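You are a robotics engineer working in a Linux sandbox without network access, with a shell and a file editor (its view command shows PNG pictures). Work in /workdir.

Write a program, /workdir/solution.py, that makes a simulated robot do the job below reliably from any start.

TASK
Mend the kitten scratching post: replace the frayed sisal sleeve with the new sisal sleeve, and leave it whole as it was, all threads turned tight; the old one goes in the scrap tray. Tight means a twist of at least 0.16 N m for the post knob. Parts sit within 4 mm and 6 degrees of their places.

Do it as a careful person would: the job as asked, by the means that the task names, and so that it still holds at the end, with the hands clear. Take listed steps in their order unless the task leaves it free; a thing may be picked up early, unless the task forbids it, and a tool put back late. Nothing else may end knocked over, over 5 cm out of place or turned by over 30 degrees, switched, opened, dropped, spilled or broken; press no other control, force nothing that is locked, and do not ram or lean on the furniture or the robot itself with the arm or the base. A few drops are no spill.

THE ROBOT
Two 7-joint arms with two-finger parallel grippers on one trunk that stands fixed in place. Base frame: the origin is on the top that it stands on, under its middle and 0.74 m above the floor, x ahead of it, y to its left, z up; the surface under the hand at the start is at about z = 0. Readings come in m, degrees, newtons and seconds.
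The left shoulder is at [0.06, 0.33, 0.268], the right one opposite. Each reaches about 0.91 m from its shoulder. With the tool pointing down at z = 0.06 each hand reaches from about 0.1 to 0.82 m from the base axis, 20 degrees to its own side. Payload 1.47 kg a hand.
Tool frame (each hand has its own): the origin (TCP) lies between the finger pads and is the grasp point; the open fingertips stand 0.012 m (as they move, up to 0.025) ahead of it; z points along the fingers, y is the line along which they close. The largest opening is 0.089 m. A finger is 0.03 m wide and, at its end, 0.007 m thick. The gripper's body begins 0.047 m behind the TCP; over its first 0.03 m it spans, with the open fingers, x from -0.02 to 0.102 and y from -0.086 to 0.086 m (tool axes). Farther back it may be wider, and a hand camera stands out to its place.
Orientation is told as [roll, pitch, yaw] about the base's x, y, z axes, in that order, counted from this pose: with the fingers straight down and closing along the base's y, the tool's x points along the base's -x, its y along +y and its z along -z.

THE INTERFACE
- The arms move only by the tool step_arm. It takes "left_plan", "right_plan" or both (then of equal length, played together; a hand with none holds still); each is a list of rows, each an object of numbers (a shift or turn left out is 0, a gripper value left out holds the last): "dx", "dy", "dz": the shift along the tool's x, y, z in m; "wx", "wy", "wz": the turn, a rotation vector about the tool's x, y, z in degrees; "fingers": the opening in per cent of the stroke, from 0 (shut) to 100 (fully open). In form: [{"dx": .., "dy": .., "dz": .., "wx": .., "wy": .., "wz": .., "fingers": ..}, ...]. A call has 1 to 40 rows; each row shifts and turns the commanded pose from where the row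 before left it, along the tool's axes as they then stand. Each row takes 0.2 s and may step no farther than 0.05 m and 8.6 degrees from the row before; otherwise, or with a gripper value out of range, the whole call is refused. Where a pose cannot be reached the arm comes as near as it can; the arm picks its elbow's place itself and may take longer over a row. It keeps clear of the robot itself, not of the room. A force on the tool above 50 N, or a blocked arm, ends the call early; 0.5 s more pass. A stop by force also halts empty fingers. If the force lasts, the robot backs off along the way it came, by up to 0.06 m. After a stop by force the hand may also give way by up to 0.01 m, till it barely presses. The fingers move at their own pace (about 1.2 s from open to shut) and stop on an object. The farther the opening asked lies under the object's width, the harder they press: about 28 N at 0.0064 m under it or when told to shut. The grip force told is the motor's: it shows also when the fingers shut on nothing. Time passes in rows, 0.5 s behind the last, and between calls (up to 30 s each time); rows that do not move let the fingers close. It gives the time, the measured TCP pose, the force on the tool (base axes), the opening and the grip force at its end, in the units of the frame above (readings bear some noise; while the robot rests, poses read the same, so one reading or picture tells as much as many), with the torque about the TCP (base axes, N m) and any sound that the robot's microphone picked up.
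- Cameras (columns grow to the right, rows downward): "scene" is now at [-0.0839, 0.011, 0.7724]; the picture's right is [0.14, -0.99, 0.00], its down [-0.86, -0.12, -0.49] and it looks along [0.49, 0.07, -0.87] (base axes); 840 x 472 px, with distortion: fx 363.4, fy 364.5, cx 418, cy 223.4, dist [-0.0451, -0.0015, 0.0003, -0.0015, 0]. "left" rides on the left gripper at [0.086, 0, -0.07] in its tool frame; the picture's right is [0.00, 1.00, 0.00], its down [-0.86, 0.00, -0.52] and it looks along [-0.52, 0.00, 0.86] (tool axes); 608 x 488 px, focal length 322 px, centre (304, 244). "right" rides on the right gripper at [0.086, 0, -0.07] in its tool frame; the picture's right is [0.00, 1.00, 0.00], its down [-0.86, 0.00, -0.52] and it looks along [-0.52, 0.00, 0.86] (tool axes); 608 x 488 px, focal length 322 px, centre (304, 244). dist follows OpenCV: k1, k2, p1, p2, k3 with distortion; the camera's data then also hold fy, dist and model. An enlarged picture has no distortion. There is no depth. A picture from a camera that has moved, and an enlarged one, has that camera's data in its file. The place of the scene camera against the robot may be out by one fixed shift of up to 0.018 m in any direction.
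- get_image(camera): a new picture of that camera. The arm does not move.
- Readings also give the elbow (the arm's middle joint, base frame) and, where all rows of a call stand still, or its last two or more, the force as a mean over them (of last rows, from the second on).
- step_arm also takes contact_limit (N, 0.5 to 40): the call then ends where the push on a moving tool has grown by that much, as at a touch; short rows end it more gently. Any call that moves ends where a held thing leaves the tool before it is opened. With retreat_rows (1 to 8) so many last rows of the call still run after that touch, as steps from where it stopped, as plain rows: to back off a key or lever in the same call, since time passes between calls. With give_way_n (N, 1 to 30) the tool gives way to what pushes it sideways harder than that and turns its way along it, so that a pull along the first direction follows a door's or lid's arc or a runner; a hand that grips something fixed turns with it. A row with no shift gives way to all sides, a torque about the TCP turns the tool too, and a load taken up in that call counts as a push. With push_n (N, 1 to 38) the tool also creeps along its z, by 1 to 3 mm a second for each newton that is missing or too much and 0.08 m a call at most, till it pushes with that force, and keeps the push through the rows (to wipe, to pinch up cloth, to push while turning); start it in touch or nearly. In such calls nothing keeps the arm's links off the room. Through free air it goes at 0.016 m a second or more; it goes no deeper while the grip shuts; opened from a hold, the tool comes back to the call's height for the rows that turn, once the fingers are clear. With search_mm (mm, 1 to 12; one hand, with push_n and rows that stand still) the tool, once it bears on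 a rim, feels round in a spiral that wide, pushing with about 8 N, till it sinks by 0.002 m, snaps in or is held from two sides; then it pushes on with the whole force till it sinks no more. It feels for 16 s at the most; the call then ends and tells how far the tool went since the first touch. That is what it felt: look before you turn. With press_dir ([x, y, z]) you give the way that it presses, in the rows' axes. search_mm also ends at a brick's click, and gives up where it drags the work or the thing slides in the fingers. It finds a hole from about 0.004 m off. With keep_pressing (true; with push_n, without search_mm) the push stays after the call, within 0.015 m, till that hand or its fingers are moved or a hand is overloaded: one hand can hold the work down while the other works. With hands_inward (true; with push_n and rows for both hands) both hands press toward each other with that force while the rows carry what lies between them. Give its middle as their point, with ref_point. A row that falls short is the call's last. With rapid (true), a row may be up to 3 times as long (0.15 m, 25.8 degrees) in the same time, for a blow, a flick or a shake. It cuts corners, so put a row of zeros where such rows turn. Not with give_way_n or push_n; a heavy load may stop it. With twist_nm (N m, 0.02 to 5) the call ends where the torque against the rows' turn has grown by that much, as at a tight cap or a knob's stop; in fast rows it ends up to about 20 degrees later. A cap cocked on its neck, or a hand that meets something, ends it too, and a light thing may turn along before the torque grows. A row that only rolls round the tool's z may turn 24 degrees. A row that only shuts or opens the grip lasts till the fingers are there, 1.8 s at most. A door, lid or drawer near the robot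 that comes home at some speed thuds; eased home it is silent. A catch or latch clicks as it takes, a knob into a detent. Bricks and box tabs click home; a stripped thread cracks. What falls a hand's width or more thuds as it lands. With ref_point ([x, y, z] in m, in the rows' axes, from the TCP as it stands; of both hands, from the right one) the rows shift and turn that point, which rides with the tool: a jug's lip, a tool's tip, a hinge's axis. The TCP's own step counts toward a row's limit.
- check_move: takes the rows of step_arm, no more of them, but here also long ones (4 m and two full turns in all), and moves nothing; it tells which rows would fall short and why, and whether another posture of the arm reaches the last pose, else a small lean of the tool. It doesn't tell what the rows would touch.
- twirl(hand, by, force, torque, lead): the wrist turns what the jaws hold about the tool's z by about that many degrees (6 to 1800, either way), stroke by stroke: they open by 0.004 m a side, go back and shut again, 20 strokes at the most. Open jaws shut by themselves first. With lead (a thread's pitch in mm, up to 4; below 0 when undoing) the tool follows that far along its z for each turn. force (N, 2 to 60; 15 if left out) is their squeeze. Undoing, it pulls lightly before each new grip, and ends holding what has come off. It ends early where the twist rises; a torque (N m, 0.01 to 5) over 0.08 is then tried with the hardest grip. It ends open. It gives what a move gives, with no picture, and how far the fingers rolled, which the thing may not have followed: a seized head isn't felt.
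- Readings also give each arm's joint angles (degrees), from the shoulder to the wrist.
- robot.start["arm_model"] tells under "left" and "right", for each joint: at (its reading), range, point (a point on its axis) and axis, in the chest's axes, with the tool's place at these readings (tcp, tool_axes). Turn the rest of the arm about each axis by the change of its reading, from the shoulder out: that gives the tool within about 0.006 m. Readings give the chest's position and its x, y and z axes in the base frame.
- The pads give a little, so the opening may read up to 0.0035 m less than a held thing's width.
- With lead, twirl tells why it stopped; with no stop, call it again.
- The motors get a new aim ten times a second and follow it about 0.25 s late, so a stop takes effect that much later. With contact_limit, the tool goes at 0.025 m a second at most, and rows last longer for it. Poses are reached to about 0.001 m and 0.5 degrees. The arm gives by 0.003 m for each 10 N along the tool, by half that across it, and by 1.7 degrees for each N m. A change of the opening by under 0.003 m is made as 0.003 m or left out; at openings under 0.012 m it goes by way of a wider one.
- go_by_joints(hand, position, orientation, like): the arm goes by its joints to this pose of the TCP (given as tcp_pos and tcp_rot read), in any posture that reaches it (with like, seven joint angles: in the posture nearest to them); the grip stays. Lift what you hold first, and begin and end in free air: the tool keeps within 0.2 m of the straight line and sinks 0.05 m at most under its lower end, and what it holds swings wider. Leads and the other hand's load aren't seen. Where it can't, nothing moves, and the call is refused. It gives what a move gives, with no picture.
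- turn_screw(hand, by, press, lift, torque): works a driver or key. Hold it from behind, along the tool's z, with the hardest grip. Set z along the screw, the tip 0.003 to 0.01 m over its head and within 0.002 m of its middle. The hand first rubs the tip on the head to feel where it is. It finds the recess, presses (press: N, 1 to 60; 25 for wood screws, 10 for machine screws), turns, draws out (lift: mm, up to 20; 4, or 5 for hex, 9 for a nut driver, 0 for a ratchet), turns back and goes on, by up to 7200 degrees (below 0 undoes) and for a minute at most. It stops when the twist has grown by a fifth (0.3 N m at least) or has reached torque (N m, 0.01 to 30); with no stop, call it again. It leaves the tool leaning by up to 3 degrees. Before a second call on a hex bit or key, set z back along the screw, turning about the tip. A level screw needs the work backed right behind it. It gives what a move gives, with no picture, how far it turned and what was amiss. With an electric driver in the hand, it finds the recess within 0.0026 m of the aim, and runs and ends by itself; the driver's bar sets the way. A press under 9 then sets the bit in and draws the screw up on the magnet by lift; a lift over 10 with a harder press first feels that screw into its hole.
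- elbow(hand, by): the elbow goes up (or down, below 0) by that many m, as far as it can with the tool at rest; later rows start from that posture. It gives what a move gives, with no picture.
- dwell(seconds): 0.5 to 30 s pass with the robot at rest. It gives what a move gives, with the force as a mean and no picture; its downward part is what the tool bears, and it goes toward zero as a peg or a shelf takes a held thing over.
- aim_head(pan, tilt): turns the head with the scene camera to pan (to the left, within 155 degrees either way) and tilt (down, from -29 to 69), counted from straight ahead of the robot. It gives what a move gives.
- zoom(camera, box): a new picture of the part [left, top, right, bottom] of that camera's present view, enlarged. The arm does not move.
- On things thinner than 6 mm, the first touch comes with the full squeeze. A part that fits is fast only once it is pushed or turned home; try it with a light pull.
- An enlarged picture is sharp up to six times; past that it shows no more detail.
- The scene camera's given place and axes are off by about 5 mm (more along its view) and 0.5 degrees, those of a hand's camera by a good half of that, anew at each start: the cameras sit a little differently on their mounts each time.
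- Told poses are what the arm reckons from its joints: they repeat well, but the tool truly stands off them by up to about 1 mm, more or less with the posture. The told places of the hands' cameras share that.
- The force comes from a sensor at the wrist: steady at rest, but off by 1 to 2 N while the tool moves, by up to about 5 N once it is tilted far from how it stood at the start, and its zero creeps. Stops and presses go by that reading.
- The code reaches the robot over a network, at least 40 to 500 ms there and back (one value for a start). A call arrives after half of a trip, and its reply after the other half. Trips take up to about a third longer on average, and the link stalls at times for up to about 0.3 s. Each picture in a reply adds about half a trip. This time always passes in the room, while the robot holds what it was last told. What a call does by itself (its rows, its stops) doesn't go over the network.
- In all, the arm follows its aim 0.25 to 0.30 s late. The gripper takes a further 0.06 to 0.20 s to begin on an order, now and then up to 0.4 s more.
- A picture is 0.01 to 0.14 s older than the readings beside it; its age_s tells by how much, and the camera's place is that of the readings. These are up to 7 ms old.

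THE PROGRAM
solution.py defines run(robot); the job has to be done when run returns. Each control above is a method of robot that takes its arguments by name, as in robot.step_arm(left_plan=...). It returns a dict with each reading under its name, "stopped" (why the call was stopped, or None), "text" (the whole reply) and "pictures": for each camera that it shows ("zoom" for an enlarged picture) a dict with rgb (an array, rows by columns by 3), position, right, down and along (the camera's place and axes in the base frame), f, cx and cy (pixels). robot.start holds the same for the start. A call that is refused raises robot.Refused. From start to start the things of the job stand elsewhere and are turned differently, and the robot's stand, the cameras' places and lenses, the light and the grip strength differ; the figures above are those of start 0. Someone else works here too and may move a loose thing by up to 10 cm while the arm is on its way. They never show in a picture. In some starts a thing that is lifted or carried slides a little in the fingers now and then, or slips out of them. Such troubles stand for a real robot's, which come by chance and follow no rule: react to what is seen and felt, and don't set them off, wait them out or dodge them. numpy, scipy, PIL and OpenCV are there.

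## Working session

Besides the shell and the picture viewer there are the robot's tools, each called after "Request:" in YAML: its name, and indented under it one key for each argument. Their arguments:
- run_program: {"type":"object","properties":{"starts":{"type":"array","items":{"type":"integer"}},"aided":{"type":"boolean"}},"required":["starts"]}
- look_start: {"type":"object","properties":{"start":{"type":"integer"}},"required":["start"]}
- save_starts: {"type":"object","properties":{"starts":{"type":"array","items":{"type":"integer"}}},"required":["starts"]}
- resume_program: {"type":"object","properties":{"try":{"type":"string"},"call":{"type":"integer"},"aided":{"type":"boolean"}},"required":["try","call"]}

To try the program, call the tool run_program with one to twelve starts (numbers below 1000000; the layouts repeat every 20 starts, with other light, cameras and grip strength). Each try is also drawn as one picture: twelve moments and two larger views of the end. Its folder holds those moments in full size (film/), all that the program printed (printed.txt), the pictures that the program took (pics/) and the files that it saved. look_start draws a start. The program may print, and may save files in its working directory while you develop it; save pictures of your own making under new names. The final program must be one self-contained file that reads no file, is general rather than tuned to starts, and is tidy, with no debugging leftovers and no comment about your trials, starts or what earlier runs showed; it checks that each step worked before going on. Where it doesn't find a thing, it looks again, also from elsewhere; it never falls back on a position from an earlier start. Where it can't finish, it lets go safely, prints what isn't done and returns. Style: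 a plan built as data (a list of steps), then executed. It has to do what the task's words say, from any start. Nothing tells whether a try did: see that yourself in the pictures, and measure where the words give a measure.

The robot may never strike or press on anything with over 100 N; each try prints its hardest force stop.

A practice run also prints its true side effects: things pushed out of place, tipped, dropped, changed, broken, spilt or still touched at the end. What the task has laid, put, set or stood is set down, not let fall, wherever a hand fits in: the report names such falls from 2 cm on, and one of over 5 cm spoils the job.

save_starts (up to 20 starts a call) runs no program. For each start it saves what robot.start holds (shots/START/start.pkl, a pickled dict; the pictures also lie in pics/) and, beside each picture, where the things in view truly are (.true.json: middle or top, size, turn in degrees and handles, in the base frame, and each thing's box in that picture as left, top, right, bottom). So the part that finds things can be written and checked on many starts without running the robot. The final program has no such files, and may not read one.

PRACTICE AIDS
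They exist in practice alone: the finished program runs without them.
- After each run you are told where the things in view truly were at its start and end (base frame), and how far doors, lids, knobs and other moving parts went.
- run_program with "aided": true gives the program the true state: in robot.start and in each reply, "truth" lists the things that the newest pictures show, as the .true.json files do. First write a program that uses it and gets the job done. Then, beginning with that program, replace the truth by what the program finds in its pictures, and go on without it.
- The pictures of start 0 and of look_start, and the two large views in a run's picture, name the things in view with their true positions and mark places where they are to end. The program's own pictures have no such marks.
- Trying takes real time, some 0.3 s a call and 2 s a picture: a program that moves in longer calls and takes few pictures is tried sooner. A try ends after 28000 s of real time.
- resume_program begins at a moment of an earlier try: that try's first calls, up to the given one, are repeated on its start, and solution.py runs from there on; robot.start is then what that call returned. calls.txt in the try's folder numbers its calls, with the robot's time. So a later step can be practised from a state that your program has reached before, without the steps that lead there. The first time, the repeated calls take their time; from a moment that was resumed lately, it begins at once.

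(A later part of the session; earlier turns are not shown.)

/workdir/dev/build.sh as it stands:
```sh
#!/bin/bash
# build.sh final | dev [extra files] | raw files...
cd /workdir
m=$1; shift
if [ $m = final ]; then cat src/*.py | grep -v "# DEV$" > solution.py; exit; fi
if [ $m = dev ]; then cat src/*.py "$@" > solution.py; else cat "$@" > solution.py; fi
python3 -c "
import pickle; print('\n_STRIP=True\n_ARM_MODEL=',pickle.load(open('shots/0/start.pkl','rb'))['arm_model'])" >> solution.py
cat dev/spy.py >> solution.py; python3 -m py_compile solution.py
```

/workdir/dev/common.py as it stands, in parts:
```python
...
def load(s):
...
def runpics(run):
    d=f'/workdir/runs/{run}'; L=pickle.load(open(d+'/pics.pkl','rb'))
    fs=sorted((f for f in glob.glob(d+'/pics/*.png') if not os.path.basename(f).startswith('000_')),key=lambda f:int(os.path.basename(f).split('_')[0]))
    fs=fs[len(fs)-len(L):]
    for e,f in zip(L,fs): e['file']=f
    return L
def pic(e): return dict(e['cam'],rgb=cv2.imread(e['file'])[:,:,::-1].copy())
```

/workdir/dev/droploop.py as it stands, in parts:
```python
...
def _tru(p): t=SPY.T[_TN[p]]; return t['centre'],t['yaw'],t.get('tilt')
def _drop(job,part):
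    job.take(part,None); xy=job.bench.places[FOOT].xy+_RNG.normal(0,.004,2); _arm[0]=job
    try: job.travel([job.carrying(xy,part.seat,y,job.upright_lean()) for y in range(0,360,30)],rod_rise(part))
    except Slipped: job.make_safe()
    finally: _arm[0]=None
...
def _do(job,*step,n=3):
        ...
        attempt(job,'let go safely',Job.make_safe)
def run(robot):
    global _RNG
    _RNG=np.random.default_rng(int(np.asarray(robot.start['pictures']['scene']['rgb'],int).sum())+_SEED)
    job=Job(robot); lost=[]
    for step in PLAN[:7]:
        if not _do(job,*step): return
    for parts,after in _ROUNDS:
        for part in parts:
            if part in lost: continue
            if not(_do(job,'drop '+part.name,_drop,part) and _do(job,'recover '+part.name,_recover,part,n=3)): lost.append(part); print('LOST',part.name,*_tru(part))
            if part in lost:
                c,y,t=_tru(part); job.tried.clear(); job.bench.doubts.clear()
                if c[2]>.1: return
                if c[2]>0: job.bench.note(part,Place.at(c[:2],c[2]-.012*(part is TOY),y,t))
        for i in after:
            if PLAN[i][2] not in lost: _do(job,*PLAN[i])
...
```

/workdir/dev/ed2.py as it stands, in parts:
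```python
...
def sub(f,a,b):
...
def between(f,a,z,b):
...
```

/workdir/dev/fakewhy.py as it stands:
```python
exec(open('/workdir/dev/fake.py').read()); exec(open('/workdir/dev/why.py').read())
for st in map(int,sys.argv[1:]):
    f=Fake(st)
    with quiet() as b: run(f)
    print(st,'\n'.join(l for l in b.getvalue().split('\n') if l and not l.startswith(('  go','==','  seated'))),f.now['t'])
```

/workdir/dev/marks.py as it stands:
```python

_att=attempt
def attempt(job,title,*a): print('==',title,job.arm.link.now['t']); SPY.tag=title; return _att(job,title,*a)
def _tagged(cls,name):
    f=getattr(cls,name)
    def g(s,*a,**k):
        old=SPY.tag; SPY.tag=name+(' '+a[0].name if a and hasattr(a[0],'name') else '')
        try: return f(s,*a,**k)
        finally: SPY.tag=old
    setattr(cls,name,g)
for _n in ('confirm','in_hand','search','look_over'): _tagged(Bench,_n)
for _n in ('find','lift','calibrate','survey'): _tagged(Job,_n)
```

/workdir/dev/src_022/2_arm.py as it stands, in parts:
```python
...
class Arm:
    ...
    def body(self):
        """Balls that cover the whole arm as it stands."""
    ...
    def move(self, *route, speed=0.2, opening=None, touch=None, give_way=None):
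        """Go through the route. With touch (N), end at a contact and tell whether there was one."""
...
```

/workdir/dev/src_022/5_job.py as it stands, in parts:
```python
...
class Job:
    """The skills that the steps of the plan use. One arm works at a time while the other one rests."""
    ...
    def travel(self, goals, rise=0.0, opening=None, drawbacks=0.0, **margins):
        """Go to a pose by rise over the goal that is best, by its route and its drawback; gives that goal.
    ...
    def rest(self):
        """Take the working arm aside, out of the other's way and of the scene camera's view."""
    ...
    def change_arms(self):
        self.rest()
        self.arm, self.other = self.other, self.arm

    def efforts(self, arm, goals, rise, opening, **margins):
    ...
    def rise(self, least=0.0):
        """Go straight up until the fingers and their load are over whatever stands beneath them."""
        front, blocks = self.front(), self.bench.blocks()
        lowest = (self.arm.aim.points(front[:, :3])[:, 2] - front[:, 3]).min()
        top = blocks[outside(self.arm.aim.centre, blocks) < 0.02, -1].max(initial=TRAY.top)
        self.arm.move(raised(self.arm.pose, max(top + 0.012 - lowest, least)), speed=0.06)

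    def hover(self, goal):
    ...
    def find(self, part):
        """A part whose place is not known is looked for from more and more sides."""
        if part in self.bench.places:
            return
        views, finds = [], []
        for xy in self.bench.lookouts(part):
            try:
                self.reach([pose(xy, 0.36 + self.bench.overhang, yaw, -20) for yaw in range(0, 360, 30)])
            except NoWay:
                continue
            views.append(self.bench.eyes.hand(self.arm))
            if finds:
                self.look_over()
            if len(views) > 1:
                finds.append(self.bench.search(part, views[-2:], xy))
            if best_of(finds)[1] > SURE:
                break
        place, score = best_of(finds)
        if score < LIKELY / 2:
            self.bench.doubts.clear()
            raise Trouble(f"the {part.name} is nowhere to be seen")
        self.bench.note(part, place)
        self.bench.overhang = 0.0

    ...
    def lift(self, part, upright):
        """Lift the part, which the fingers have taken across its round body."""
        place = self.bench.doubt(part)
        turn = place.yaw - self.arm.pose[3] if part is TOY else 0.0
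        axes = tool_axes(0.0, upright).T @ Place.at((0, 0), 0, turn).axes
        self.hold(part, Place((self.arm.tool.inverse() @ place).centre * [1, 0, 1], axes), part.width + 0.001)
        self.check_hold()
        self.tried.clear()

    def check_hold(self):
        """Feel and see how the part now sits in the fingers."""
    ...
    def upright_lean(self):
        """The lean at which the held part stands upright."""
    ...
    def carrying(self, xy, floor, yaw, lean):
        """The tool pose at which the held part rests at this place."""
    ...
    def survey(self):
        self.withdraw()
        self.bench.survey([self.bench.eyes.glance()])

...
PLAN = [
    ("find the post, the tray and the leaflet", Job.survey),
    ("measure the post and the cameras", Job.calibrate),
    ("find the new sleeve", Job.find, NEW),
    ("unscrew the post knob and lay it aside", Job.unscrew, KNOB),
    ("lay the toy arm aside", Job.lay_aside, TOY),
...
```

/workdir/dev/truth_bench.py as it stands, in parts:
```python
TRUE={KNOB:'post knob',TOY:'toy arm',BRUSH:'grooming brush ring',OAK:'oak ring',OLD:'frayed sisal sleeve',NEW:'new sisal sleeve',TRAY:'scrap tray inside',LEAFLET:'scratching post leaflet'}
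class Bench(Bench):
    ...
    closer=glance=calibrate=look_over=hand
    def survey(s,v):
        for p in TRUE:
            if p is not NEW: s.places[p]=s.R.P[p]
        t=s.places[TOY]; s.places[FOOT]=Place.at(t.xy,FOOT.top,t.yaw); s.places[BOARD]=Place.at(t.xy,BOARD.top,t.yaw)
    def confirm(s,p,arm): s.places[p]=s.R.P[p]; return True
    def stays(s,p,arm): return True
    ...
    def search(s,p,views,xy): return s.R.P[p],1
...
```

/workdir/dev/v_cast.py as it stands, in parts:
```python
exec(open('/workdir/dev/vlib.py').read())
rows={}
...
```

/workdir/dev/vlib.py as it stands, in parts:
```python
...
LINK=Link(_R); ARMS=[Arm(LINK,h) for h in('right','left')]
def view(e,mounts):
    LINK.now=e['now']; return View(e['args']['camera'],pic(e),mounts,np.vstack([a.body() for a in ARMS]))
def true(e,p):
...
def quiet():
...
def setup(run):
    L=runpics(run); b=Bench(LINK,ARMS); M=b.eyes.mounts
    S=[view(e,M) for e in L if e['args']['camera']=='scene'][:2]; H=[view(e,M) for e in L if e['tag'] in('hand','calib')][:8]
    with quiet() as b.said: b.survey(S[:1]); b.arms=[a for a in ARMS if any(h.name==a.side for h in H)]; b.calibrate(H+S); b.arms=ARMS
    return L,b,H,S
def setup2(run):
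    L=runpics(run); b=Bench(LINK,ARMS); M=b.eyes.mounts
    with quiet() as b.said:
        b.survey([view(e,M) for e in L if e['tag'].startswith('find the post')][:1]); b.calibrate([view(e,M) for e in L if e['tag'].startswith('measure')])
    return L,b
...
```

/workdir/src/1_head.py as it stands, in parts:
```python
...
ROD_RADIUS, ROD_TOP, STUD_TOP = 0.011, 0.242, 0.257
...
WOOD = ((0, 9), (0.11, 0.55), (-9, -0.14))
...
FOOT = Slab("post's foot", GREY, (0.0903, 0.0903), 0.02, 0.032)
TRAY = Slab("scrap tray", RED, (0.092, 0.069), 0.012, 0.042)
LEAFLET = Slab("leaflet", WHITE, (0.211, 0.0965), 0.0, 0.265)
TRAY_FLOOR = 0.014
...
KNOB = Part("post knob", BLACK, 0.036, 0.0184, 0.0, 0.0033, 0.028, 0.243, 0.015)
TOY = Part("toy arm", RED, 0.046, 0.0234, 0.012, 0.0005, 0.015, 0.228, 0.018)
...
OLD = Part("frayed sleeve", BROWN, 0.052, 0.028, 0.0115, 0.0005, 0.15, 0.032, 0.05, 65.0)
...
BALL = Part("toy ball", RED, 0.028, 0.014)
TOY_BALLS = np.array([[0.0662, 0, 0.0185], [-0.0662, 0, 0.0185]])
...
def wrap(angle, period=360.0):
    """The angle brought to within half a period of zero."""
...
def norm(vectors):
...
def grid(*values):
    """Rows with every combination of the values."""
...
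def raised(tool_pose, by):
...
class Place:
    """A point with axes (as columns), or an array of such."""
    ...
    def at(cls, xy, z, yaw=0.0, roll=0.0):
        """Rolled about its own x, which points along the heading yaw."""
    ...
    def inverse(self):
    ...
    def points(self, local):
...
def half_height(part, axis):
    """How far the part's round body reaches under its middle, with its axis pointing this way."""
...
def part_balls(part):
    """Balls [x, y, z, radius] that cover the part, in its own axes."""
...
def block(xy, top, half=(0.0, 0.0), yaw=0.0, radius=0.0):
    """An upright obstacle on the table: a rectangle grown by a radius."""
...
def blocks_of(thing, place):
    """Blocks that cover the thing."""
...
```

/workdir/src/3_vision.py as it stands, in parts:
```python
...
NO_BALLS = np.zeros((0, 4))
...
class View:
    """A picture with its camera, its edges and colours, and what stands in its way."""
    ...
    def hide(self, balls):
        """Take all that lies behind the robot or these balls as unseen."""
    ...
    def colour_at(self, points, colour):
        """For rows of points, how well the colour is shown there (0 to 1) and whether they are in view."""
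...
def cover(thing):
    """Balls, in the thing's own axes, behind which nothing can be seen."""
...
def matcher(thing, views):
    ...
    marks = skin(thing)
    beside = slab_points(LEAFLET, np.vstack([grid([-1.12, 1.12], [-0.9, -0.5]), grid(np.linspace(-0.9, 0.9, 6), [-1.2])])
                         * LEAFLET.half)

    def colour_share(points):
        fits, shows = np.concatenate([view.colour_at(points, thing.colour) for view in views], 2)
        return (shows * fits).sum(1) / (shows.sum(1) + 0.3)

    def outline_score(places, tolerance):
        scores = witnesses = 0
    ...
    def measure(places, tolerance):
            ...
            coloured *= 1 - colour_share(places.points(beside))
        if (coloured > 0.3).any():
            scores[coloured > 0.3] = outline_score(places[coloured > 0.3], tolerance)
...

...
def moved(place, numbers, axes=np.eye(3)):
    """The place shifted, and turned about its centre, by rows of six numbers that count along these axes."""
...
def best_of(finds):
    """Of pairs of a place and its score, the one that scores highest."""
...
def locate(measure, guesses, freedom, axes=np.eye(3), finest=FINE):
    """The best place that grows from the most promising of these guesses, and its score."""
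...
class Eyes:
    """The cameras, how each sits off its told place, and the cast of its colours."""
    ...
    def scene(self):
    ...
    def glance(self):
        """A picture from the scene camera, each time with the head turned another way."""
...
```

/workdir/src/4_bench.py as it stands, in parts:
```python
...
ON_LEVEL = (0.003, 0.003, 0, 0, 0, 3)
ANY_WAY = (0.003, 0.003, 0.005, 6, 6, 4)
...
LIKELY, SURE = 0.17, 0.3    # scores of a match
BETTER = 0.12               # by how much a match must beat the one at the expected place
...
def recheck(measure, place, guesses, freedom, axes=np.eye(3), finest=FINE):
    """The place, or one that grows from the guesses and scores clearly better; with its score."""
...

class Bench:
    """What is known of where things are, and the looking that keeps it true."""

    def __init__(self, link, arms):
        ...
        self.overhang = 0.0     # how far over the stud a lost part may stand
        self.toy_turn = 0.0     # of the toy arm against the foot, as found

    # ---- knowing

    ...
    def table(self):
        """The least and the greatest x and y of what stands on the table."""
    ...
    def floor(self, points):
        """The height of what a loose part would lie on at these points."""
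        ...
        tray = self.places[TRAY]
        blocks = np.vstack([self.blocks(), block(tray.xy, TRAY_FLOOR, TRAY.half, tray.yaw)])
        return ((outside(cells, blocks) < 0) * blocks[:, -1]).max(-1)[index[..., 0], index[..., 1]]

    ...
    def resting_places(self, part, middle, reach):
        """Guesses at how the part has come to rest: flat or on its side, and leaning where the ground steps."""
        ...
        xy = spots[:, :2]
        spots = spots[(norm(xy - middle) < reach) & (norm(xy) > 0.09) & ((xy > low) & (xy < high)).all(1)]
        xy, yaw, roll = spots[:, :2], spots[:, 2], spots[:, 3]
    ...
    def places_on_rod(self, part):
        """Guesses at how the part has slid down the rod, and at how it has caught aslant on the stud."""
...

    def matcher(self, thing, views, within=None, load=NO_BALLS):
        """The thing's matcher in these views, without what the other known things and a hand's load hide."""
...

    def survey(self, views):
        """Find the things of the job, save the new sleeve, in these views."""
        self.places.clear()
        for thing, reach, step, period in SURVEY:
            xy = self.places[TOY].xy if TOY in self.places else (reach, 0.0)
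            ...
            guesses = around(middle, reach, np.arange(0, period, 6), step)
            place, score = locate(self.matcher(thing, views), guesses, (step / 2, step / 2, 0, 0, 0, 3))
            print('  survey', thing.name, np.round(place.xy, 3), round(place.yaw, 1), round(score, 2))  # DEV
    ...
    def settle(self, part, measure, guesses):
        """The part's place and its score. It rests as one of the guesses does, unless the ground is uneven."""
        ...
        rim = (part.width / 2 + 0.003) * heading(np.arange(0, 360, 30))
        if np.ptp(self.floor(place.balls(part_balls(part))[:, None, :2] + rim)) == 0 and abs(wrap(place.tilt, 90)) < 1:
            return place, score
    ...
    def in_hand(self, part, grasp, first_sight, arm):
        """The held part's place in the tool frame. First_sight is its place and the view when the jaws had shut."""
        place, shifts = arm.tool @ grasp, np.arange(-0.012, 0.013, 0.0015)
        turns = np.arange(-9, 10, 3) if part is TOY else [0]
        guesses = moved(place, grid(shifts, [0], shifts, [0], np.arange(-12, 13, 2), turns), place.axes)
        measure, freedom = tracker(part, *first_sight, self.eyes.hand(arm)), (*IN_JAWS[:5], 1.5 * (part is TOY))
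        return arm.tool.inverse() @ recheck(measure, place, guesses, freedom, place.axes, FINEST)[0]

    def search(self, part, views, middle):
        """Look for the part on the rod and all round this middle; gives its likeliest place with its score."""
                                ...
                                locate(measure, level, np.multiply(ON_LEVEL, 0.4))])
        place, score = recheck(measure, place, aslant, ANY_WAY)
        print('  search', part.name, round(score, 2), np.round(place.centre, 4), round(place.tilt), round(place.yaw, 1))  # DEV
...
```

```bash
cd /workdir && cat > /tmp/e.py <<'E'
exec(open('dev/ed2.py').read())
V='3_vision.py'; H='1_head.py'
sub(V,'''    def colour_share(points):
        fits, shows = np.concatenate([view.colour_at(points, thing.colour) for view in views], 2)
''','''    bar = grid([-0.044, -0.032, 0.032, 0.044], [0], [0])

    def colour_share(points, colour=thing.colour):
        fits, shows = np.concatenate([view.colour_at(points, colour) for view in views], 2)
''')
sub(V,'''                         * LEAFLET.half)

    bar =''','''                         * LEAFLET.half)
    bar =''')
sub(V,'''        if (coloured > 0.3).any():''','''        if thing is TOY:
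            coloured *= (1 + colour_share(places.points(bar), WOOD)) / 1.93
        if (coloured > 0.3).any():''')
sub(B,'''        self.toy_turn = 0.0     # of the toy arm against the foot, as found
''','''        self.toy_turn = 0.0     # of the toy arm against the foot, as found
        self.as_found = None    # the scene camera's view before the work
''')
between(B,'    def survey(self, views):','        for thing, reach','''    def survey(self, view):
        """Find the things of the job, save the new sleeve, in this view."""
        self.places, self.as_found = {}, view
''')
sub(B,'locate(self.matcher(thing, views), guesses, (step','locate(self.matcher(thing, [view]), guesses, (step')
sub(J,'self.bench.survey([self.bench.eyes.glance()])','self.bench.survey(self.bench.eyes.glance())')
between(B,'    def matcher(self, thing','    def survey','''    def hide(self, views, spared, load=NO_BALLS):
        """Mark in these views what a hand's load and the known things, but for the spared ones, hide."""
        balls = [place.balls(cover(thing)) for thing, place in self.places.items() if thing not in spared]
        if FOOT in self.places and KNOB not in spared:
            balls.append(self.places[FOOT].balls(grid([0], [0], np.arange(0, ROD_TOP - FOOT.top, 0.01), [ROD_RADIUS])))
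        for view in views:
            view.hide(np.vstack([load, *balls]))

    def matcher(self, thing, views, within=None, load=NO_BALLS):
        """The thing's matcher in these views, without what is hidden."""
        self.hide(views, (thing, within), load)
        return matcher(thing, views)

    def vacancy(self, part):
        """Where a part that has gone astray can't be, since the scene looks there as it did before the work."""
        if part not in self.last_seen:
            return lambda places: 0.0
        view = self.eyes.scene()
        self.hide([view], ())
        return vacancy(part, self.as_found, view)

''')
sub(B,'''        blocks = np.vstack([self.blocks(), block(tray.xy, TRAY_FLOOR, TRAY.half, tray.yaw)])
''','''        blocks = [blocks_of(thing, place) for thing, place in self.places.items() if thing is not LEAFLET]
        blocks = np.vstack([*blocks, block(tray.xy, TRAY_FLOOR, TRAY.half, tray.yaw)])
        blocks = blocks[blocks[:, -1] < 0.07]
''')
sub(B,'(norm(xy) > 0.09)','(norm(xy) > 0.06)')
between(B,'''        if np.ptp(self.floor(''','    def confirm','''        even = np.ptp(self.floor(place.balls(part_balls(part))[:, None, :2] + rim)) == 0
        if even and score > SURE and abs(wrap(place.tilt, 90)) < 1:
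            return place, score
        pivot = Place.at((0, 0), TOY_BALLS[0, 2])
        rolled = place @ pivot @ Place.at((0, 0), 0, 0, np.arange(0, 360, 10 if part is TOY else 360)) @ pivot.inverse()
        return recheck(lambda places, tolerance: measure(places, tolerance) - 20 * sunk(part, places), place, rolled, ANY_WAY)

''')
sub(B,'''class Bench:''','''def sunk(part, places):
    """How deep the part would be in the table."""
    lowest = places.z - half_height(part, places.axis)
    if part is TOY:
        lowest = np.minimum(lowest, places.points(TOY_BALLS)[..., 2].min(-1) - BALL.radius)
    return np.maximum(-lowest - 0.002, 0)


class Bench:''')
between(B,'    def search(self','        place, score = recheck(measure, place, aslant','''    def search(self, part, views, middle, vacant):
        """Look for the part on the rod and all round this middle; gives its likeliest place with its score."""
        match = self.matcher(part, views)

        def measure(places, tolerance):
            doubts = sum((norm(places.centre - doubted.centre) < 0.02) & (abs(places.axis @ doubted.axis) > 0.9)
                         for doubted in self.doubts)
            off_rod = norm(places.xy - self.places[FOOT].xy) > 2 * ROD_RADIUS
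            return match(places, tolerance) - BETTER * (doubts + 2 * off_rod * vacant(places))

        level, aslant = self.places_on_rod(part)
        place, score = best_of([self.settle(part, measure, self.resting_places(part, middle, 0.4)),
                                locate(measure, level, np.multiply(ON_LEVEL, 0.4))])
''')
sub(J,'''        views, finds = [], []
''','''        self.rest()
        views, finds, vacant = [], [], self.bench.vacancy(part)
''')
sub(J,'self.bench.search(part, views[-2:], xy)','self.bench.search(part, views[-2:], xy, vacant)')
between(B,'        place, shifts = arm.tool @ grasp','        measure, freedom = tracker','''        place, shifts = arm.tool @ grasp, np.arange(-0.012, 0.013, 0.0015)
        slides = np.arange(-0.012 - 0.033 * (part.height > 0.1), 0.013, 0.0015)
        turns = np.arange(-9, 10, 3) if part is TOY else [0]
        guesses = moved(place, grid(shifts, [0], slides, [0], np.arange(-12, 13, 2), turns), place.axes)
''')
sub(J,'''        self.check_hold()
        self.tried.clear()
''','''        self.check_hold()
        self.rise()
        self.tried.clear()
''')
sub(J,'''        self.arm.move(raised(self.arm.pose, max(top + 0.012 - lowest, least)), speed=0.06)
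''','''        way = max(top + 0.012 - lowest, least)
        if way > 0.002:
            self.arm.move(raised(self.arm.pose, way), speed=0.06)
''')
s=open('dev/vlib.py').read()
s=s.replace("def view(e,mounts):\n    LINK.now=e['now']; return View(e['args']['camera'],pic(e),mounts,np.vstack([a.body() for a in ARMS]))","def view(e,eyes):\n    LINK.now=e['now']; return View(e['args']['camera'],pic(e),eyes or Eyes(LINK,ARMS))").replace('M=b.eyes.mounts','M=b.eyes').replace("b.survey([view(e,M) for e in L if e['tag'].startswith('find the post')][:1])","b.survey([view(e,M) for e in L if e['tag'].startswith(('find the post','survey'))][-1])").replace("startswith('measure')","startswith(('measure','calibrate'))")
open('dev/vlib.py','w').write(s)
E
python3 /tmp/e.py; cat dev/truth_bench.py; grep -n "pic[0-9]* " runs/022_start100/log.txt | head -14 | cut -c1-110; sed -n 1,400p runs/024_start105/printed.txt | cut -c1-200 | tail -20
```

```text
TRUE={KNOB:'post knob',TOY:'toy arm',BRUSH:'grooming brush ring',OAK:'oak ring',OLD:'frayed sisal sleeve',NEW:'new sisal sleeve',TRAY:'scrap tray inside',LEAFLET:'scratching post leaflet'}
class Bench(Bench):
    def __init__(s,link,arms): super().__init__(link,arms); s.eyes=s; s.R=link.robot
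    def hand(s,*a): return None
    closer=glance=calibrate=look_over=hand
    def survey(s,v):
        for p in TRUE:
            if p is not NEW: s.places[p]=s.R.P[p]
        t=s.places[TOY]; s.places[FOOT]=Place.at(t.xy,FOOT.top,t.yaw); s.places[BOARD]=Place.at(t.xy,BOARD.top,t.yaw)
    def confirm(s,p,arm): s.places[p]=s.R.P[p]; return True
    def stays(s,p,arm): return True
    def in_hand(s,p,g,f,arm): return g
    def search(s,p,views,xy): return s.R.P[p],1
    def over_seat(s,p,arm): return 0
_att=attempt
def attempt(job,title,*a): print('==',title); return _att(job,title,*a)
7:   #6 pic0 {'camera': 'scene'} find the post, the tray and the leaflet
14:   #7 pic1 {'camera': 'scene'} look_over
15:   #8 pic2 {'camera': 'right'} look_over
19:   #9 pic3 {'camera': 'scene', 'box': [290, 152, 541, 403]} measure the post and the cameras
22:   #12 pic4 {'camera': 'left'} measure the post and the cameras
25:   #15 pic5 {'camera': 'left'} measure the post and the cameras
28:   #18 pic6 {'camera': 'left'} measure the post and the cameras
31:   #21 pic7 {'camera': 'left'} measure the post and the cameras
36:   #26 pic8 {'camera': 'right'} measure the post and the cameras
39:   #29 pic9 {'camera': 'right'} measure the post and the cameras
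42:   #32 pic10 {'camera': 'right'} measure the post and the cameras
45:   #35 pic11 {'camera': 'right'} measure the post and the cameras
50:   #38 pic12 {'camera': 'right'} find the new sleeve
56:   #44 pic13 {'camera': 'right'} find the new sleeve
ast):
Refused: row 1 steps farther than a row can; nothing moved
The above exception was the direct cause of the following exception:
Traceback (most recent call last):
<run_path>.Trouble: step_arm was refused: row 1 steps farther than a row can; nothing moved real 10 s
```

```bash
cd /workdir && python3 - <<'E'
exec(open('dev/ed2.py').read())
sub('3_vision.py','(1 + colour_share(places.points(bar), WOOD)) / 1.93','np.minimum(0.4 + colour_share(places.points(bar), WOOD), 1)')
s=open('dev/truth_bench.py').read().replace('look_over=hand','look_over=vacancy=hand').replace('views,xy)','views,xy,v)'); open('dev/truth_bench.py','w').write(s)
E
cat > dev/v_survey.py <<'E'
exec(open('/workdir/dev/vlib.py').read())
R=[]
for s in sorted(int(x) for x in os.listdir('shots') if x.isdigit())[int(sys.argv[1])::2]:
    d,T=load(s); LINK.now=d; b=Bench(LINK,ARMS); LINK.call=lambda n,**k:{'pictures':{'scene':d['pictures']['scene']}}
    with quiet() as buf:
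        try: b.survey(b.eyes.glance())
        except Trouble as e: print(e)
    e=dict(truth=T); t=true(e,TOY); out=[]
    if 'sight' in buf.getvalue(): print(s,buf.getvalue()); continue
    for (th,pl),l in zip(b.places.items(),buf.getvalue().split('\n')[1:6]):
        q=(true(e,th) if TRUE[th] in T else pl) if th in TRUE else t; out.append((float(l.split()[-1]),1000*norm(pl.xy-q.xy),abs(wrap(pl.yaw-q.yaw,{FOOT:90,LEAFLET:360}.get(th,180)))))
    R.append(out); o=np.array(out)
    if o[:,0].min()<.15 or o[:,1].max()>35 or o[:,2].max()>6: print(s,o.round(2).tolist(),flush=True)
R=np.array(R); print(len(R),'min score',R[...,0].min(0),'med',np.median(R[...,0],0),'max err',R[...,1].max(0),R[...,2].max(0))
E
export OMP_NUM_THREADS=1; time (python3 dev/v_survey.py 0 & python3 dev/v_survey.py 1; wait)
```

```text
3 [[0.39, 13.42, 0.31], [0.59, 14.87, 0.14], [0.42, 12.24, 0.12], [0.41, 12.24, 0.04], [0.19, 41.36, 2.13]]
9 [[0.25, 19.24, 0.98], [0.63, 17.79, 0.19], [0.11, 19.45, 0.25], [0.41, 19.45, 0.72], [0.25, 29.81, 0.0]]
49 [[0.48, 20.66, 0.16], [0.75, 17.9, 0.05], [0.09, 18.57, 0.3], [0.47, 18.57, 0.01], [0.25, 18.48, 0.51]]
56 [[0.29, 0.0, 0.0], [0.57, 14.92, 0.56], [0.42, 14.8, 0.35], [0.37, 14.8, 0.14], [0.18, 42.25, 0.14]]
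1009   cast scene 60 [ 0.   -0.02 -0.02]
  survey leaflet [ 0.406 -0.314] -178.9 0.47
  survey scrap tray [0.289 0.027] 90.2 0.74
  survey toy arm [0.49  0.027] 0.6 0.07
the toy arm is not in sight

1029   cast scene 60 [ 0.    0.02 -0.  ]
  survey leaflet [ 0.397 -0.329] -179.5 0.47
  survey scrap tray [0.282 0.008] 90.2 0.74
  survey toy arm [0.479 0.008] 0.0 0.06
the toy arm is not in sight

1043 [[0.28, 38.22, 1.08], [0.63, 14.6, 0.9], [0.44, 12.36, 0.66], [0.43, 12.36, 0.98], [0.19, 13.19, 0.32]]
1049 [[0.51, 14.33, 0.01], [0.71, 15.85, 0.55], [0.1, 13.61, 0.5], [0.46, 13.61, 0.77], [0.27, 16.43, 0.09]]
48 min score [0.25 0.52 0.09 0.34 0.18] med [0.39 0.58 0.41 0.42 0.23] max err [38.218 21.196 20.933 20.933 41.36 ] [3.455 0.951 1.332 1.339 2.128]
50 min score [0.19 0.52 0.32 0.34 0.16] med [0.38  0.57  0.4   0.415 0.23 ] max err [32.313 23.403 23.557 23.557 42.246] [4.919 1.3   0.806 1.149 2.092]
real	9m35.108s
user	18m43.937s
sys	0m5.967s
```

```bash
cd /workdir && python3 - <<'E'
exec(open('dev/ed2.py').read())
V='3_vision.py'
sub(V,'np.minimum(0.4 + colour_share(places.points(bar), WOOD), 1)','np.minimum(1.4 - colour_share(places.points(bar)), 1)')
sub(V,'''    def colour_share(points, colour=thing.colour):
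        fits, shows = np.concatenate([view.colour_at(points, colour) for view in views], 2)
''','''    def colour_share(points):
        fits, shows = np.concatenate([view.colour_at(points, thing.colour) for view in views], 2)
''')
s=open('dev/v_survey.py').read().replace("[int(sys.argv[1])::2]:","[int(sys.argv[1])::2] if len(sys.argv)<3 else map(int,sys.argv[1:]):"); open('dev/v_survey.py','w').write(s)
s=open('dev/droploop.py').read()
i=s.index('def run(robot)')
s=s[:i]+'''def run(robot):
    global _RNG
    _RNG=np.random.default_rng(int(np.asarray(robot.start['pictures']['scene']['rgb'],int).sum())+_SEED)
    job=Job(robot)
    for i,step in enumerate(PLAN[:13]):
        for _ in range(_DROPS.get(i,0)):
            part=step[2]
            if not(_do(job,'drop '+part.name,_drop,part) and _do(job,'recover '+part.name,_recover,part,n=2)): print('LOST',part.name,*_tru(part)); return
        if i<12 and not _do(job,*step): return
_SEED=2
_DROPS={7:1,8:2,9:1,10:1,11:2,12:3}
'''
open('dev/droploop.py','w').write(s)
E
export OMP_NUM_THREADS=1; (python3 dev/v_survey.py 9 49 1009 & python3 dev/v_survey.py 1029 1049 104; wait); python3 dev/fakewhy.py 0 9; bash dev/build.sh dev dev/marks.py dev/droploop.py
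```

```text
3 min score [0.23 0.63 0.3  0.41 0.25] med [0.47 0.74 0.32 0.47 0.25] max err [23.227 23.606 24.59  24.59  29.462] [1.498 0.172 0.691 0.78  0.465]
3 min score [0.33 0.58 0.31 0.42 0.19] med [0.47 0.71 0.32 0.46 0.21] max err [17.993 15.898 16.677 16.677 16.433] [0.551 0.958 0.534 0.762 0.717]
0 The scratching post is mended. 322.8
9 The scratching post is mended. 307.2
```

```bash
cd /workdir && python3 - <<'E'
s=open('dev/droploop.py').read()
s=s.replace("    try: job.travel([job.carrying(xy,","""    tray=job.bench.places[TRAY]
    try:
        if part is OLD: job.travel([job.carrying(tray.xy,TRAY_FLOOR,tray.yaw+y,job.upright_lean()-90) for y in (0,180,18,-18,162,198)],.075)
        job.travel([job.carrying(xy,""")
open('dev/droploop.py','w').write(s)
E
bash dev/build.sh dev dev/marks.py dev/droploop.py; sed -n 14,24p dev/droploop.py; cat dev/ev2.py; cat > dev/keep.sh <<'E'
# keep.sh NNN : hard-link pictures so that they outlive a restart
cd /workdir; for r in runs/$1_*; do mkdir -p keep/$(basename $r); cp -l $r/pics/*.png keep/$(basename $r)/; done; du -sh keep
E
sed -i "s#glob.glob(d+'/pics/\*.png')#glob.glob(d+'/pics/*.png') or glob.glob(f'/workdir/keep/{run}/*.png')#" dev/common.py; grep -n keep dev/common.py
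```

```text
def _drop(job,part):
    job.take(part,None); xy=job.bench.places[FOOT].xy+_RNG.normal(0,.004,2); _arm[0]=job
    tray=job.bench.places[TRAY]
    try:
        if part is OLD: job.travel([job.carrying(tray.xy,TRAY_FLOOR,tray.yaw+y,job.upright_lean()-90) for y in (0,180,18,-18,162,198)],.075)
        job.travel([job.carrying(xy,part.seat,y,job.upright_lean()) for y in range(0,360,30)],rod_rise(part))
    except Slipped: job.make_safe()
    finally: _arm[0]=None
def _recover(job,part):
    job.find(part); print('  LAY',part.name,*_tru(part)); job.take(part,None); print('  GOT',part.name,*_tru(part)); job.park()
def _do(job,*step,n=3):
import sys,re
for r in sys.argv[1:]:
    print('##',r); cur=None; out=[]
    for n,l in enumerate(open(f'/workdir/runs/{r}/log.txt'),1):
        l=l.strip(); nums=lambda: re.sub(r'\b0\.','.',l[l.index('['):]).replace(', ',',').replace('.0 ',' ')
        if l.startswith('DROP'): cur=[l.split()[1][:3]+'@%d'%n,None,'']; out.append(cur)
        elif l.startswith('LAY') and cur and not cur[1]: cur[1]=nums()
        elif l.startswith('NOWAY') and cur and cur[2][-2:] not in('ok','ST'): cur[2]+='n'
        elif l.startswith('GOT') and cur: cur[2]+=' ok'
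        elif l.startswith('LOST'):
            if cur and cur[0][:3]==l.split()[1][:3]: cur[2]+=' LOST'
            else: cur=[l.split()[1][:3]+'@%d undropped'%n,nums(),'LOST']; out.append(cur)
    print('; '.join('%s %s %s'%(a,b,re.sub('n+',lambda m:'%dn'%len(m[0]),c)) for a,b,c in out))
11:    fs=sorted((f for f in glob.glob(d+'/pics/*.png') or glob.glob(f'/workdir/keep/{run}/*.png') if not os.path.basename(f).startswith('000_')),key=lambda f:int(os.path.basename(f).split('_')[0]))
```

Request:
run_program:
  starts: [2,5,6,9,10,13,16,18]
  aided: true

```text
start 2: the program ran to its end; ended at 1301 s after 448 calls; force stops 0; side effects: none; picture: runs/028_start2/film.png
truly, at the start (base frame, m): new sisal sleeve middle [0.266, 0.215, 0.085], turned 178.0 degrees; oak ring middle [0.29, 0.02, 0.19], turned -90.0 degrees; grooming brush ring middle [0.29, 0.02, 0.213], turned -90.0 degrees; toy arm middle [0.29, 0.02, 0.248], turned -90.0 degrees; post knob middle [0.29, 0.02, 0.257], turned -90.0 degrees; frayed sisal sleeve middle [0.29, 0.02, 0.107], turned -90.0 degrees; scrap tray inside top [0.29, -0.178, 0.014], turned -90.0 degrees; scrap tray middle [0.29, -0.178, 0.026], turned -90.0 degrees; scratching post leaflet middle [0.56, -0.032, 0.133], turned -89.0 degrees; kitten post foot middle [0.29, 0.02, 0.133], turned -90.0 degrees
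truly, at the end (base frame, m): new sisal sleeve middle [0.453, 0.019, 0.034], turned -53.0 degrees; oak ring middle [0.419, 0.047, 0.008], turned -30.0 degrees; grooming brush ring middle [0.361, -0.3, 0.015], turned 36.0 degrees; toy arm middle [0.48, 0.315, 0.02], turned 0.0 degrees; post knob middle [0.409, -0.137, 0.016], turned 4.0 degrees; frayed sisal sleeve middle [0.476, -0.184, 0.026], turned 174.0 degrees; scrap tray inside top [0.29, -0.178, 0.014], turned -90.0 degrees
drop frayed sleeve: the left arm has no clear way
recover new sleeve: the left arm fell short of its pose
recover new sleeve: the fingers do not hold the new sleeve
LOST new sleeve [0.453, 0.019, 0.034] -53.0 84 real 1809 s

start 5: the program ran to its end; ended at 1693 s after 581 calls; force stops 0; side effects: none; picture: runs/028_start5/film.png
truly, at the start (base frame, m): new sisal sleeve middle [0.23, 0.224, 0.085], turned -173.0 degrees; oak ring middle [0.29, 0.07, 0.19], turned -90.0 degrees; grooming brush ring middle [0.29, 0.07, 0.213], turned -90.0 degrees; toy arm middle [0.29, 0.07, 0.248], turned -90.0 degrees; post knob middle [0.29, 0.07, 0.257], turned -90.0 degrees; frayed sisal sleeve middle [0.29, 0.07, 0.107], turned -90.0 degrees; scrap tray inside top [0.29, -0.128, 0.014], turned -90.0 degrees
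truly, at the end (base frame, m): new sisal sleeve middle [0.453, 0.116, 0.067], turned -105.0 degrees; oak ring middle [0.434, 0.072, 0.008], turned -111.0 degrees; grooming brush ring middle [0.29, -0.256, 0.015], turned -77.0 degrees; toy arm middle [0.488, -0.24, 0.02], turned -180.0 degrees; post knob middle [0.425, -0.074, 0.014], turned 8.0 degrees; frayed sisal sleeve middle [0.29, -0.12, 0.04], turned 90.0 degrees; scrap tray inside top [0.29, -0.128, 0.014], turned -90.0 degrees
recover new sleeve: the fingers do not get round the new sleeve
recover new sleeve: the fingers do not hold the new sleeve
LOST new sleeve [0.453, 0.116, 0.067] -105.0 128 real 2452 s

start 6: the program ran to its end; ended at 1815 s after 565 calls; force stops 0; side effects: claw sleeve worn was dropped, not set down; picture: runs/028_start6/film.png
truly, at the start (base frame, m): new sisal sleeve middle [0.203, 0.217, 0.085], turned -12.0 degrees; oak ring middle [0.29, 0.07, 0.19], turned -90.0 degrees; grooming brush ring middle [0.29, 0.07, 0.213], turned -90.0 degrees; toy arm middle [0.29, 0.07, 0.248], turned -90.0 degrees; post knob middle [0.29, 0.07, 0.257], turned -90.0 degrees; frayed sisal sleeve middle [0.29, 0.07, 0.107], turned -90.0 degrees; scrap tray inside top [0.29, -0.128, 0.014], turned -90.0 degrees; scrap tray middle [0.29, -0.128, 0.026], turned -90.0 degrees; kitten post foot middle [0.29, 0.07, 0.133], turned -90.0 degrees
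truly, at the end (base frame, m): new sisal sleeve middle [0.203, 0.217, 0.085], turned -12.0 degrees; oak ring middle [0.433, -0.181, 0.008], turned -90.0 degrees; grooming brush ring middle [0.431, 0.135, 0.015], turned 90.0 degrees; toy arm middle [0.501, -0.225, 0.02], turned -120.0 degrees; post knob middle [0.425, -0.029, 0.014], turned 144.0 degrees; frayed sisal sleeve middle [0.021, 0.173, 0.026], turned -46.0 degrees; scrap tray inside top [0.29, -0.128, 0.014], turned -90.0 degrees
recover frayed sleeve: the fingers do not get round the frayed sleeve
recover frayed sleeve: the frayed sleeve is nowhere to be seen
LOST frayed sleeve [0.021, 0.173, 0.026] -46.0 90 real 2531 s

start 9: the program ran to its end; ended at 979 s after 360 calls; force stops 0; side effects: none; picture: runs/028_start9/film.png
truly, at the start (base frame, m): new sisal sleeve middle [0.634, -0.017, 0.085], turned -119.0 degrees; oak ring middle [0.47, 0.01, 0.19], turned 180.0 degrees; grooming brush ring middle [0.47, 0.01, 0.213], turned -180.0 degrees; toy arm middle [0.47, 0.01, 0.248], turned -180.0 degrees; post knob middle [0.47, 0.01, 0.257], turned -180.0 degrees; frayed sisal sleeve middle [0.47, 0.01, 0.107], turned -180.0 degrees; scrap tray inside top [0.272, 0.01, 0.014], turned 180.0 degrees; scratching post leaflet middle [0.39, -0.331, 0.133], turned -179.0 degrees
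truly, at the end (base frame, m): new sisal sleeve middle [0.494, 0.16, 0.05], turned 157.0 degrees; oak ring middle [0.403, -0.144, 0.008], turned -138.0 degrees; grooming brush ring middle [0.57, 0.155, 0.015], turned 162.0 degrees; toy arm middle [0.476, 0.237, 0.02], turned -118.0 degrees; post knob middle [0.473, -0.13, 0.014], turned -90.0 degrees; frayed sisal sleeve middle [0.269, 0.009, 0.04], turned -171.0 degrees; scrap tray inside top [0.272, 0.01, 0.014], turned -180.0 degrees
gers
recover new sleeve: the new sleeve did not come to rest at the right height
recover new sleeve: the fingers do not hold the new sleeve
recover new sleeve: the new sleeve did not come to rest at the right height
LOST new sleeve [0.494, 0.16, 0.05] 157.0 98 real 1355 s

start 10: the program ran to its end; ended at 1499 s after 495 calls; force stops 0; side effects: claw sleeve worn was dropped, not set down; picture: runs/028_start10/film.png
truly, at the start (base frame, m): new sisal sleeve middle [0.311, 0.247, 0.085], turned -64.0 degrees; oak ring middle [0.29, 0.07, 0.19], turned -90.0 degrees; grooming brush ring middle [0.29, 0.07, 0.213], turned -90.0 degrees; toy arm middle [0.29, 0.07, 0.248], turned -90.0 degrees; post knob middle [0.29, 0.07, 0.257], turned -90.0 degrees; frayed sisal sleeve middle [0.29, 0.07, 0.107], turned -90.0 degrees; scrap tray inside top [0.29, -0.128, 0.014], turned -90.0 degrees; kitten post foot middle [0.29, 0.07, 0.133], turned -90.0 degrees
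truly, at the end (base frame, m): new sisal sleeve middle [0.469, 0.04, 0.074], turned 24.0 degrees; oak ring middle [0.424, 0.136, 0.008], turned -54.0 degrees; grooming brush ring middle [0.291, -0.255, 0.015], turned -108.0 degrees; toy arm middle [0.432, -0.27, 0.02], turned -120.0 degrees; post knob middle [0.425, -0.074, 0.014], turned -2.0 degrees; frayed sisal sleeve middle [0.292, -0.13, 0.04], turned 91.0 degrees; scrap tray inside top [0.29, -0.128, 0.014], turned -90.0 degrees
recover new sleeve: the fingers do not get round the new sleeve
recover new sleeve: the fingers do not get round the new sleeve
LOST new sleeve [0.469, 0.04, 0.074] 24.0 41 real 2194 s

start 13: the program ran to its end; ended at 1735 s after 571 calls; force stops 0; side effects: claw sleeve worn was dropped, not set down; picture: runs/028_start13/film.png
truly, at the start (base frame, m): new sisal sleeve middle [0.22, 0.257, 0.085], turned -110.0 degrees; oak ring middle [0.29, 0.07, 0.19], turned -90.0 degrees; grooming brush ring middle [0.29, 0.07, 0.213], turned -90.0 degrees; toy arm middle [0.29, 0.07, 0.248], turned -90.0 degrees; post knob middle [0.29, 0.07, 0.257], turned -90.0 degrees; frayed sisal sleeve middle [0.29, 0.07, 0.107], turned -90.0 degrees; scrap tray inside top [0.29, -0.128, 0.014], turned -90.0 degrees; kitten post foot middle [0.29, 0.07, 0.133], turned -90.0 degrees
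truly, at the end (base frame, m): new sisal sleeve middle [0.22, 0.257, 0.085], turned -110.0 degrees; oak ring middle [0.439, -0.09, 0.008], turned -158.0 degrees; grooming brush ring middle [0.431, 0.135, 0.015], turned -87.0 degrees; toy arm middle [0.477, 0.297, 0.02], turned 22.0 degrees; post knob middle [0.431, -0.015, 0.014], turned -150.0 degrees; frayed sisal sleeve middle [0.298, -0.005, 0.097], turned -34.0 degrees; scrap tray inside top [0.29, -0.128, 0.014], turned -90.0 degrees
recover frayed sleeve: the fingers do not get round the frayed sleeve
recover frayed sleeve: the fingers do not get round the frayed sleeve
LOST frayed sleeve [0.298, -0.005, 0.097] -34.0 36 real 2583 s

start 16: the program ran to its end; ended at 2991 s after 955 calls; force stops 0; side effects: claw sleeve worn was dropped, not set down; picture: runs/028_start16/film.png
truly, at the start (base frame, m): new sisal sleeve middle [0.229, 0.301, 0.085], turned 41.0 degrees; oak ring middle [0.29, 0.12, 0.19], turned -90.0 degrees; grooming brush ring middle [0.29, 0.12, 0.213], turned -90.0 degrees; toy arm middle [0.29, 0.12, 0.248], turned -90.0 degrees; post knob middle [0.29, 0.12, 0.257], turned -90.0 degrees; frayed sisal sleeve middle [0.29, 0.12, 0.107], turned -90.0 degrees; scrap tray inside top [0.29, -0.078, 0.014], turned -90.0 degrees
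truly, at the end (base frame, m): new sisal sleeve middle [0.29, 0.12, 0.107], turned -156.0 degrees; oak ring middle [0.289, 0.12, 0.19], turned -37.0 degrees; grooming brush ring middle [0.289, 0.12, 0.213], turned 71.0 degrees; toy arm middle [0.422, -0.05, 0.025], turned 81.0 degrees; post knob middle [0.293, -0.195, 0.014], turned 99.0 degrees; frayed sisal sleeve middle [0.287, -0.081, 0.04], turned -91.0 degrees; scrap tray inside top [0.29, -0.078, 0.014], turned -90.0 degrees
recover toy arm: the fingers do not get round the toy arm
recover toy arm: the fingers do not get round the toy arm
LOST toy arm [0.422, -0.05, 0.025] 81.0 83 real 4137 s

start 18: the program ran to its end; ended at 678 s after 191 calls; force stops 0; side effects: none; picture: runs/028_start18/film.png
truly, at the start (base frame, m): new sisal sleeve middle [0.25, 0.217, 0.085], turned 65.0 degrees; oak ring middle [0.29, 0.07, 0.19], turned -90.0 degrees; grooming brush ring middle [0.29, 0.07, 0.213], turned -90.0 degrees; toy arm middle [0.29, 0.07, 0.248], turned -90.0 degrees; post knob middle [0.29, 0.07, 0.257], turned -90.0 degrees; frayed sisal sleeve middle [0.29, 0.07, 0.107], turned -90.0 degrees; scrap tray inside top [0.29, -0.128, 0.014], turned -90.0 degrees; kitten post foot middle [0.29, 0.07, 0.133], turned -90.0 degrees
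truly, at the end (base frame, m): new sisal sleeve middle [0.25, 0.217, 0.085], turned 65.0 degrees; oak ring middle [0.29, -0.256, 0.008], turned -72.0 degrees; grooming brush ring middle [0.438, 0.149, 0.015], turned -90.0 degrees; toy arm middle [0.479, -0.24, 0.02], turned -150.0 degrees; post knob middle [0.423, -0.09, 0.014], turned 1.0 degrees; frayed sisal sleeve middle [0.44, 0.297, 0.075], turned 129.0 degrees; scrap tray inside top [0.29, -0.128, 0.014], turned -90.0 degrees
recover frayed sleeve: the frayed sleeve did not stay where it was put
recover frayed sleeve: the frayed sleeve did not stay where it was put
LOST frayed sleeve [0.44, 0.297, 0.075] 129.0 0 real 899 s
```

```bash
cd /workdir && bash dev/keep.sh 028; python3 dev/ev2.py $(cd runs; ls -d 028*); cat dev/show.py; for s in 18 9 2; do echo "## $s"; grep -n "^[a-zL]" runs/028_start$s/log.txt | cut -c1-100; done
```

```text
698M	keep
## 028_start10
fra@211 [.276,-.129,.04] 87 90  ok; new@338 [.468,.04,.074] 25 41 2n LOST
## 028_start13
fra@212 [.298,-.005,.097] -34 36 6n LOST
## 028_start16
fra@217 [.269,-.082,.054] -100 78  ok; new@376 [.311,.137,.303] -47 21  ok; new@475 [.312,.116,.304] 119 18  ok; oak@616 [.385,.141,.299] 22 0  ok; bru@732 [.292,.125,.248] -170 22  ok; toy@876 [.304,-.259,.02]  0  ok; toy@969 [.422,-.05,.025] 81 83 4n LOST
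## 028_start18
fra@211 [.276,-.127,.054] 58 79  ok LOST
## 028_start2
fra@254 [.312,-.165,.055] -88 78  ok; new@403 [.307,.0,.303] -145 21  ok; new@505 [.446,-.065,.068] -139 51  ok LOST
## 028_start5
fra@210 [.432,.004,.075] -102 0  ok; new@335 [.221,.33,.036] -173 90  ok; new@405 [.453,.116,.067] -105 128 4n LOST
## 028_start6
fra@210 [.021,.173,.026] -46 90 4n LOST
## 028_start9
fra@245 [.425,-.011,.058] 53 90  ok; new@358 [.471,.01,.107] -130 0  ok ok; new@485 [.468,.231,.04] -154 90  LOST
# show.py run tag-substring [first count] -> /tmp/m.png
import sys; sys.path.insert(0,'/workdir/dev')
from common import *
L=runpics(sys.argv[1]); I=[i for i,e in enumerate(L) if sys.argv[2] in e['tag']] if not sys.argv[2][0].isdigit() else list(map(int,sys.argv[2].split(',')))
if len(sys.argv)>3: I=I[int(sys.argv[3]):][:int(sys.argv[4])]
print(I); ims=[cv2.imread(L[i]['file']) for i in I[:6]]; ims=[cv2.resize(im,(608,488)) for im in ims]
while len(ims)>3 and len(ims)%3: ims.append(0*ims[0])
cv2.imwrite('/tmp/m.png',np.vstack([np.hstack(ims[i:i+3]) for i in range(0,len(ims),3)]))
## 18
258:recover frayed sleeve: the frayed sleeve did not stay where it was put
318:recover frayed sleeve: the frayed sleeve did not stay where it was put
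322:LOST frayed sleeve [0.44, 0.297, 0.075] 129.0 0
## 9
116:lay the toy arm aside: the part has left the fingers
402:recover new sleeve: the new sleeve did not come to rest at the right height
527:recover new sleeve: the fingers do not hold the new sleeve
571:recover new sleeve: the new sleeve did not come to rest at the right height
589:LOST new sleeve [0.494, 0.16, 0.05] 157.0 98
## 2
211:drop frayed sleeve: the left arm has no clear way
605:recover new sleeve: the left arm fell short of its pose
762:recover new sleeve: the fingers do not hold the new sleeve
767:LOST new sleeve [0.453, 0.019, 0.034] -53.0 84
```

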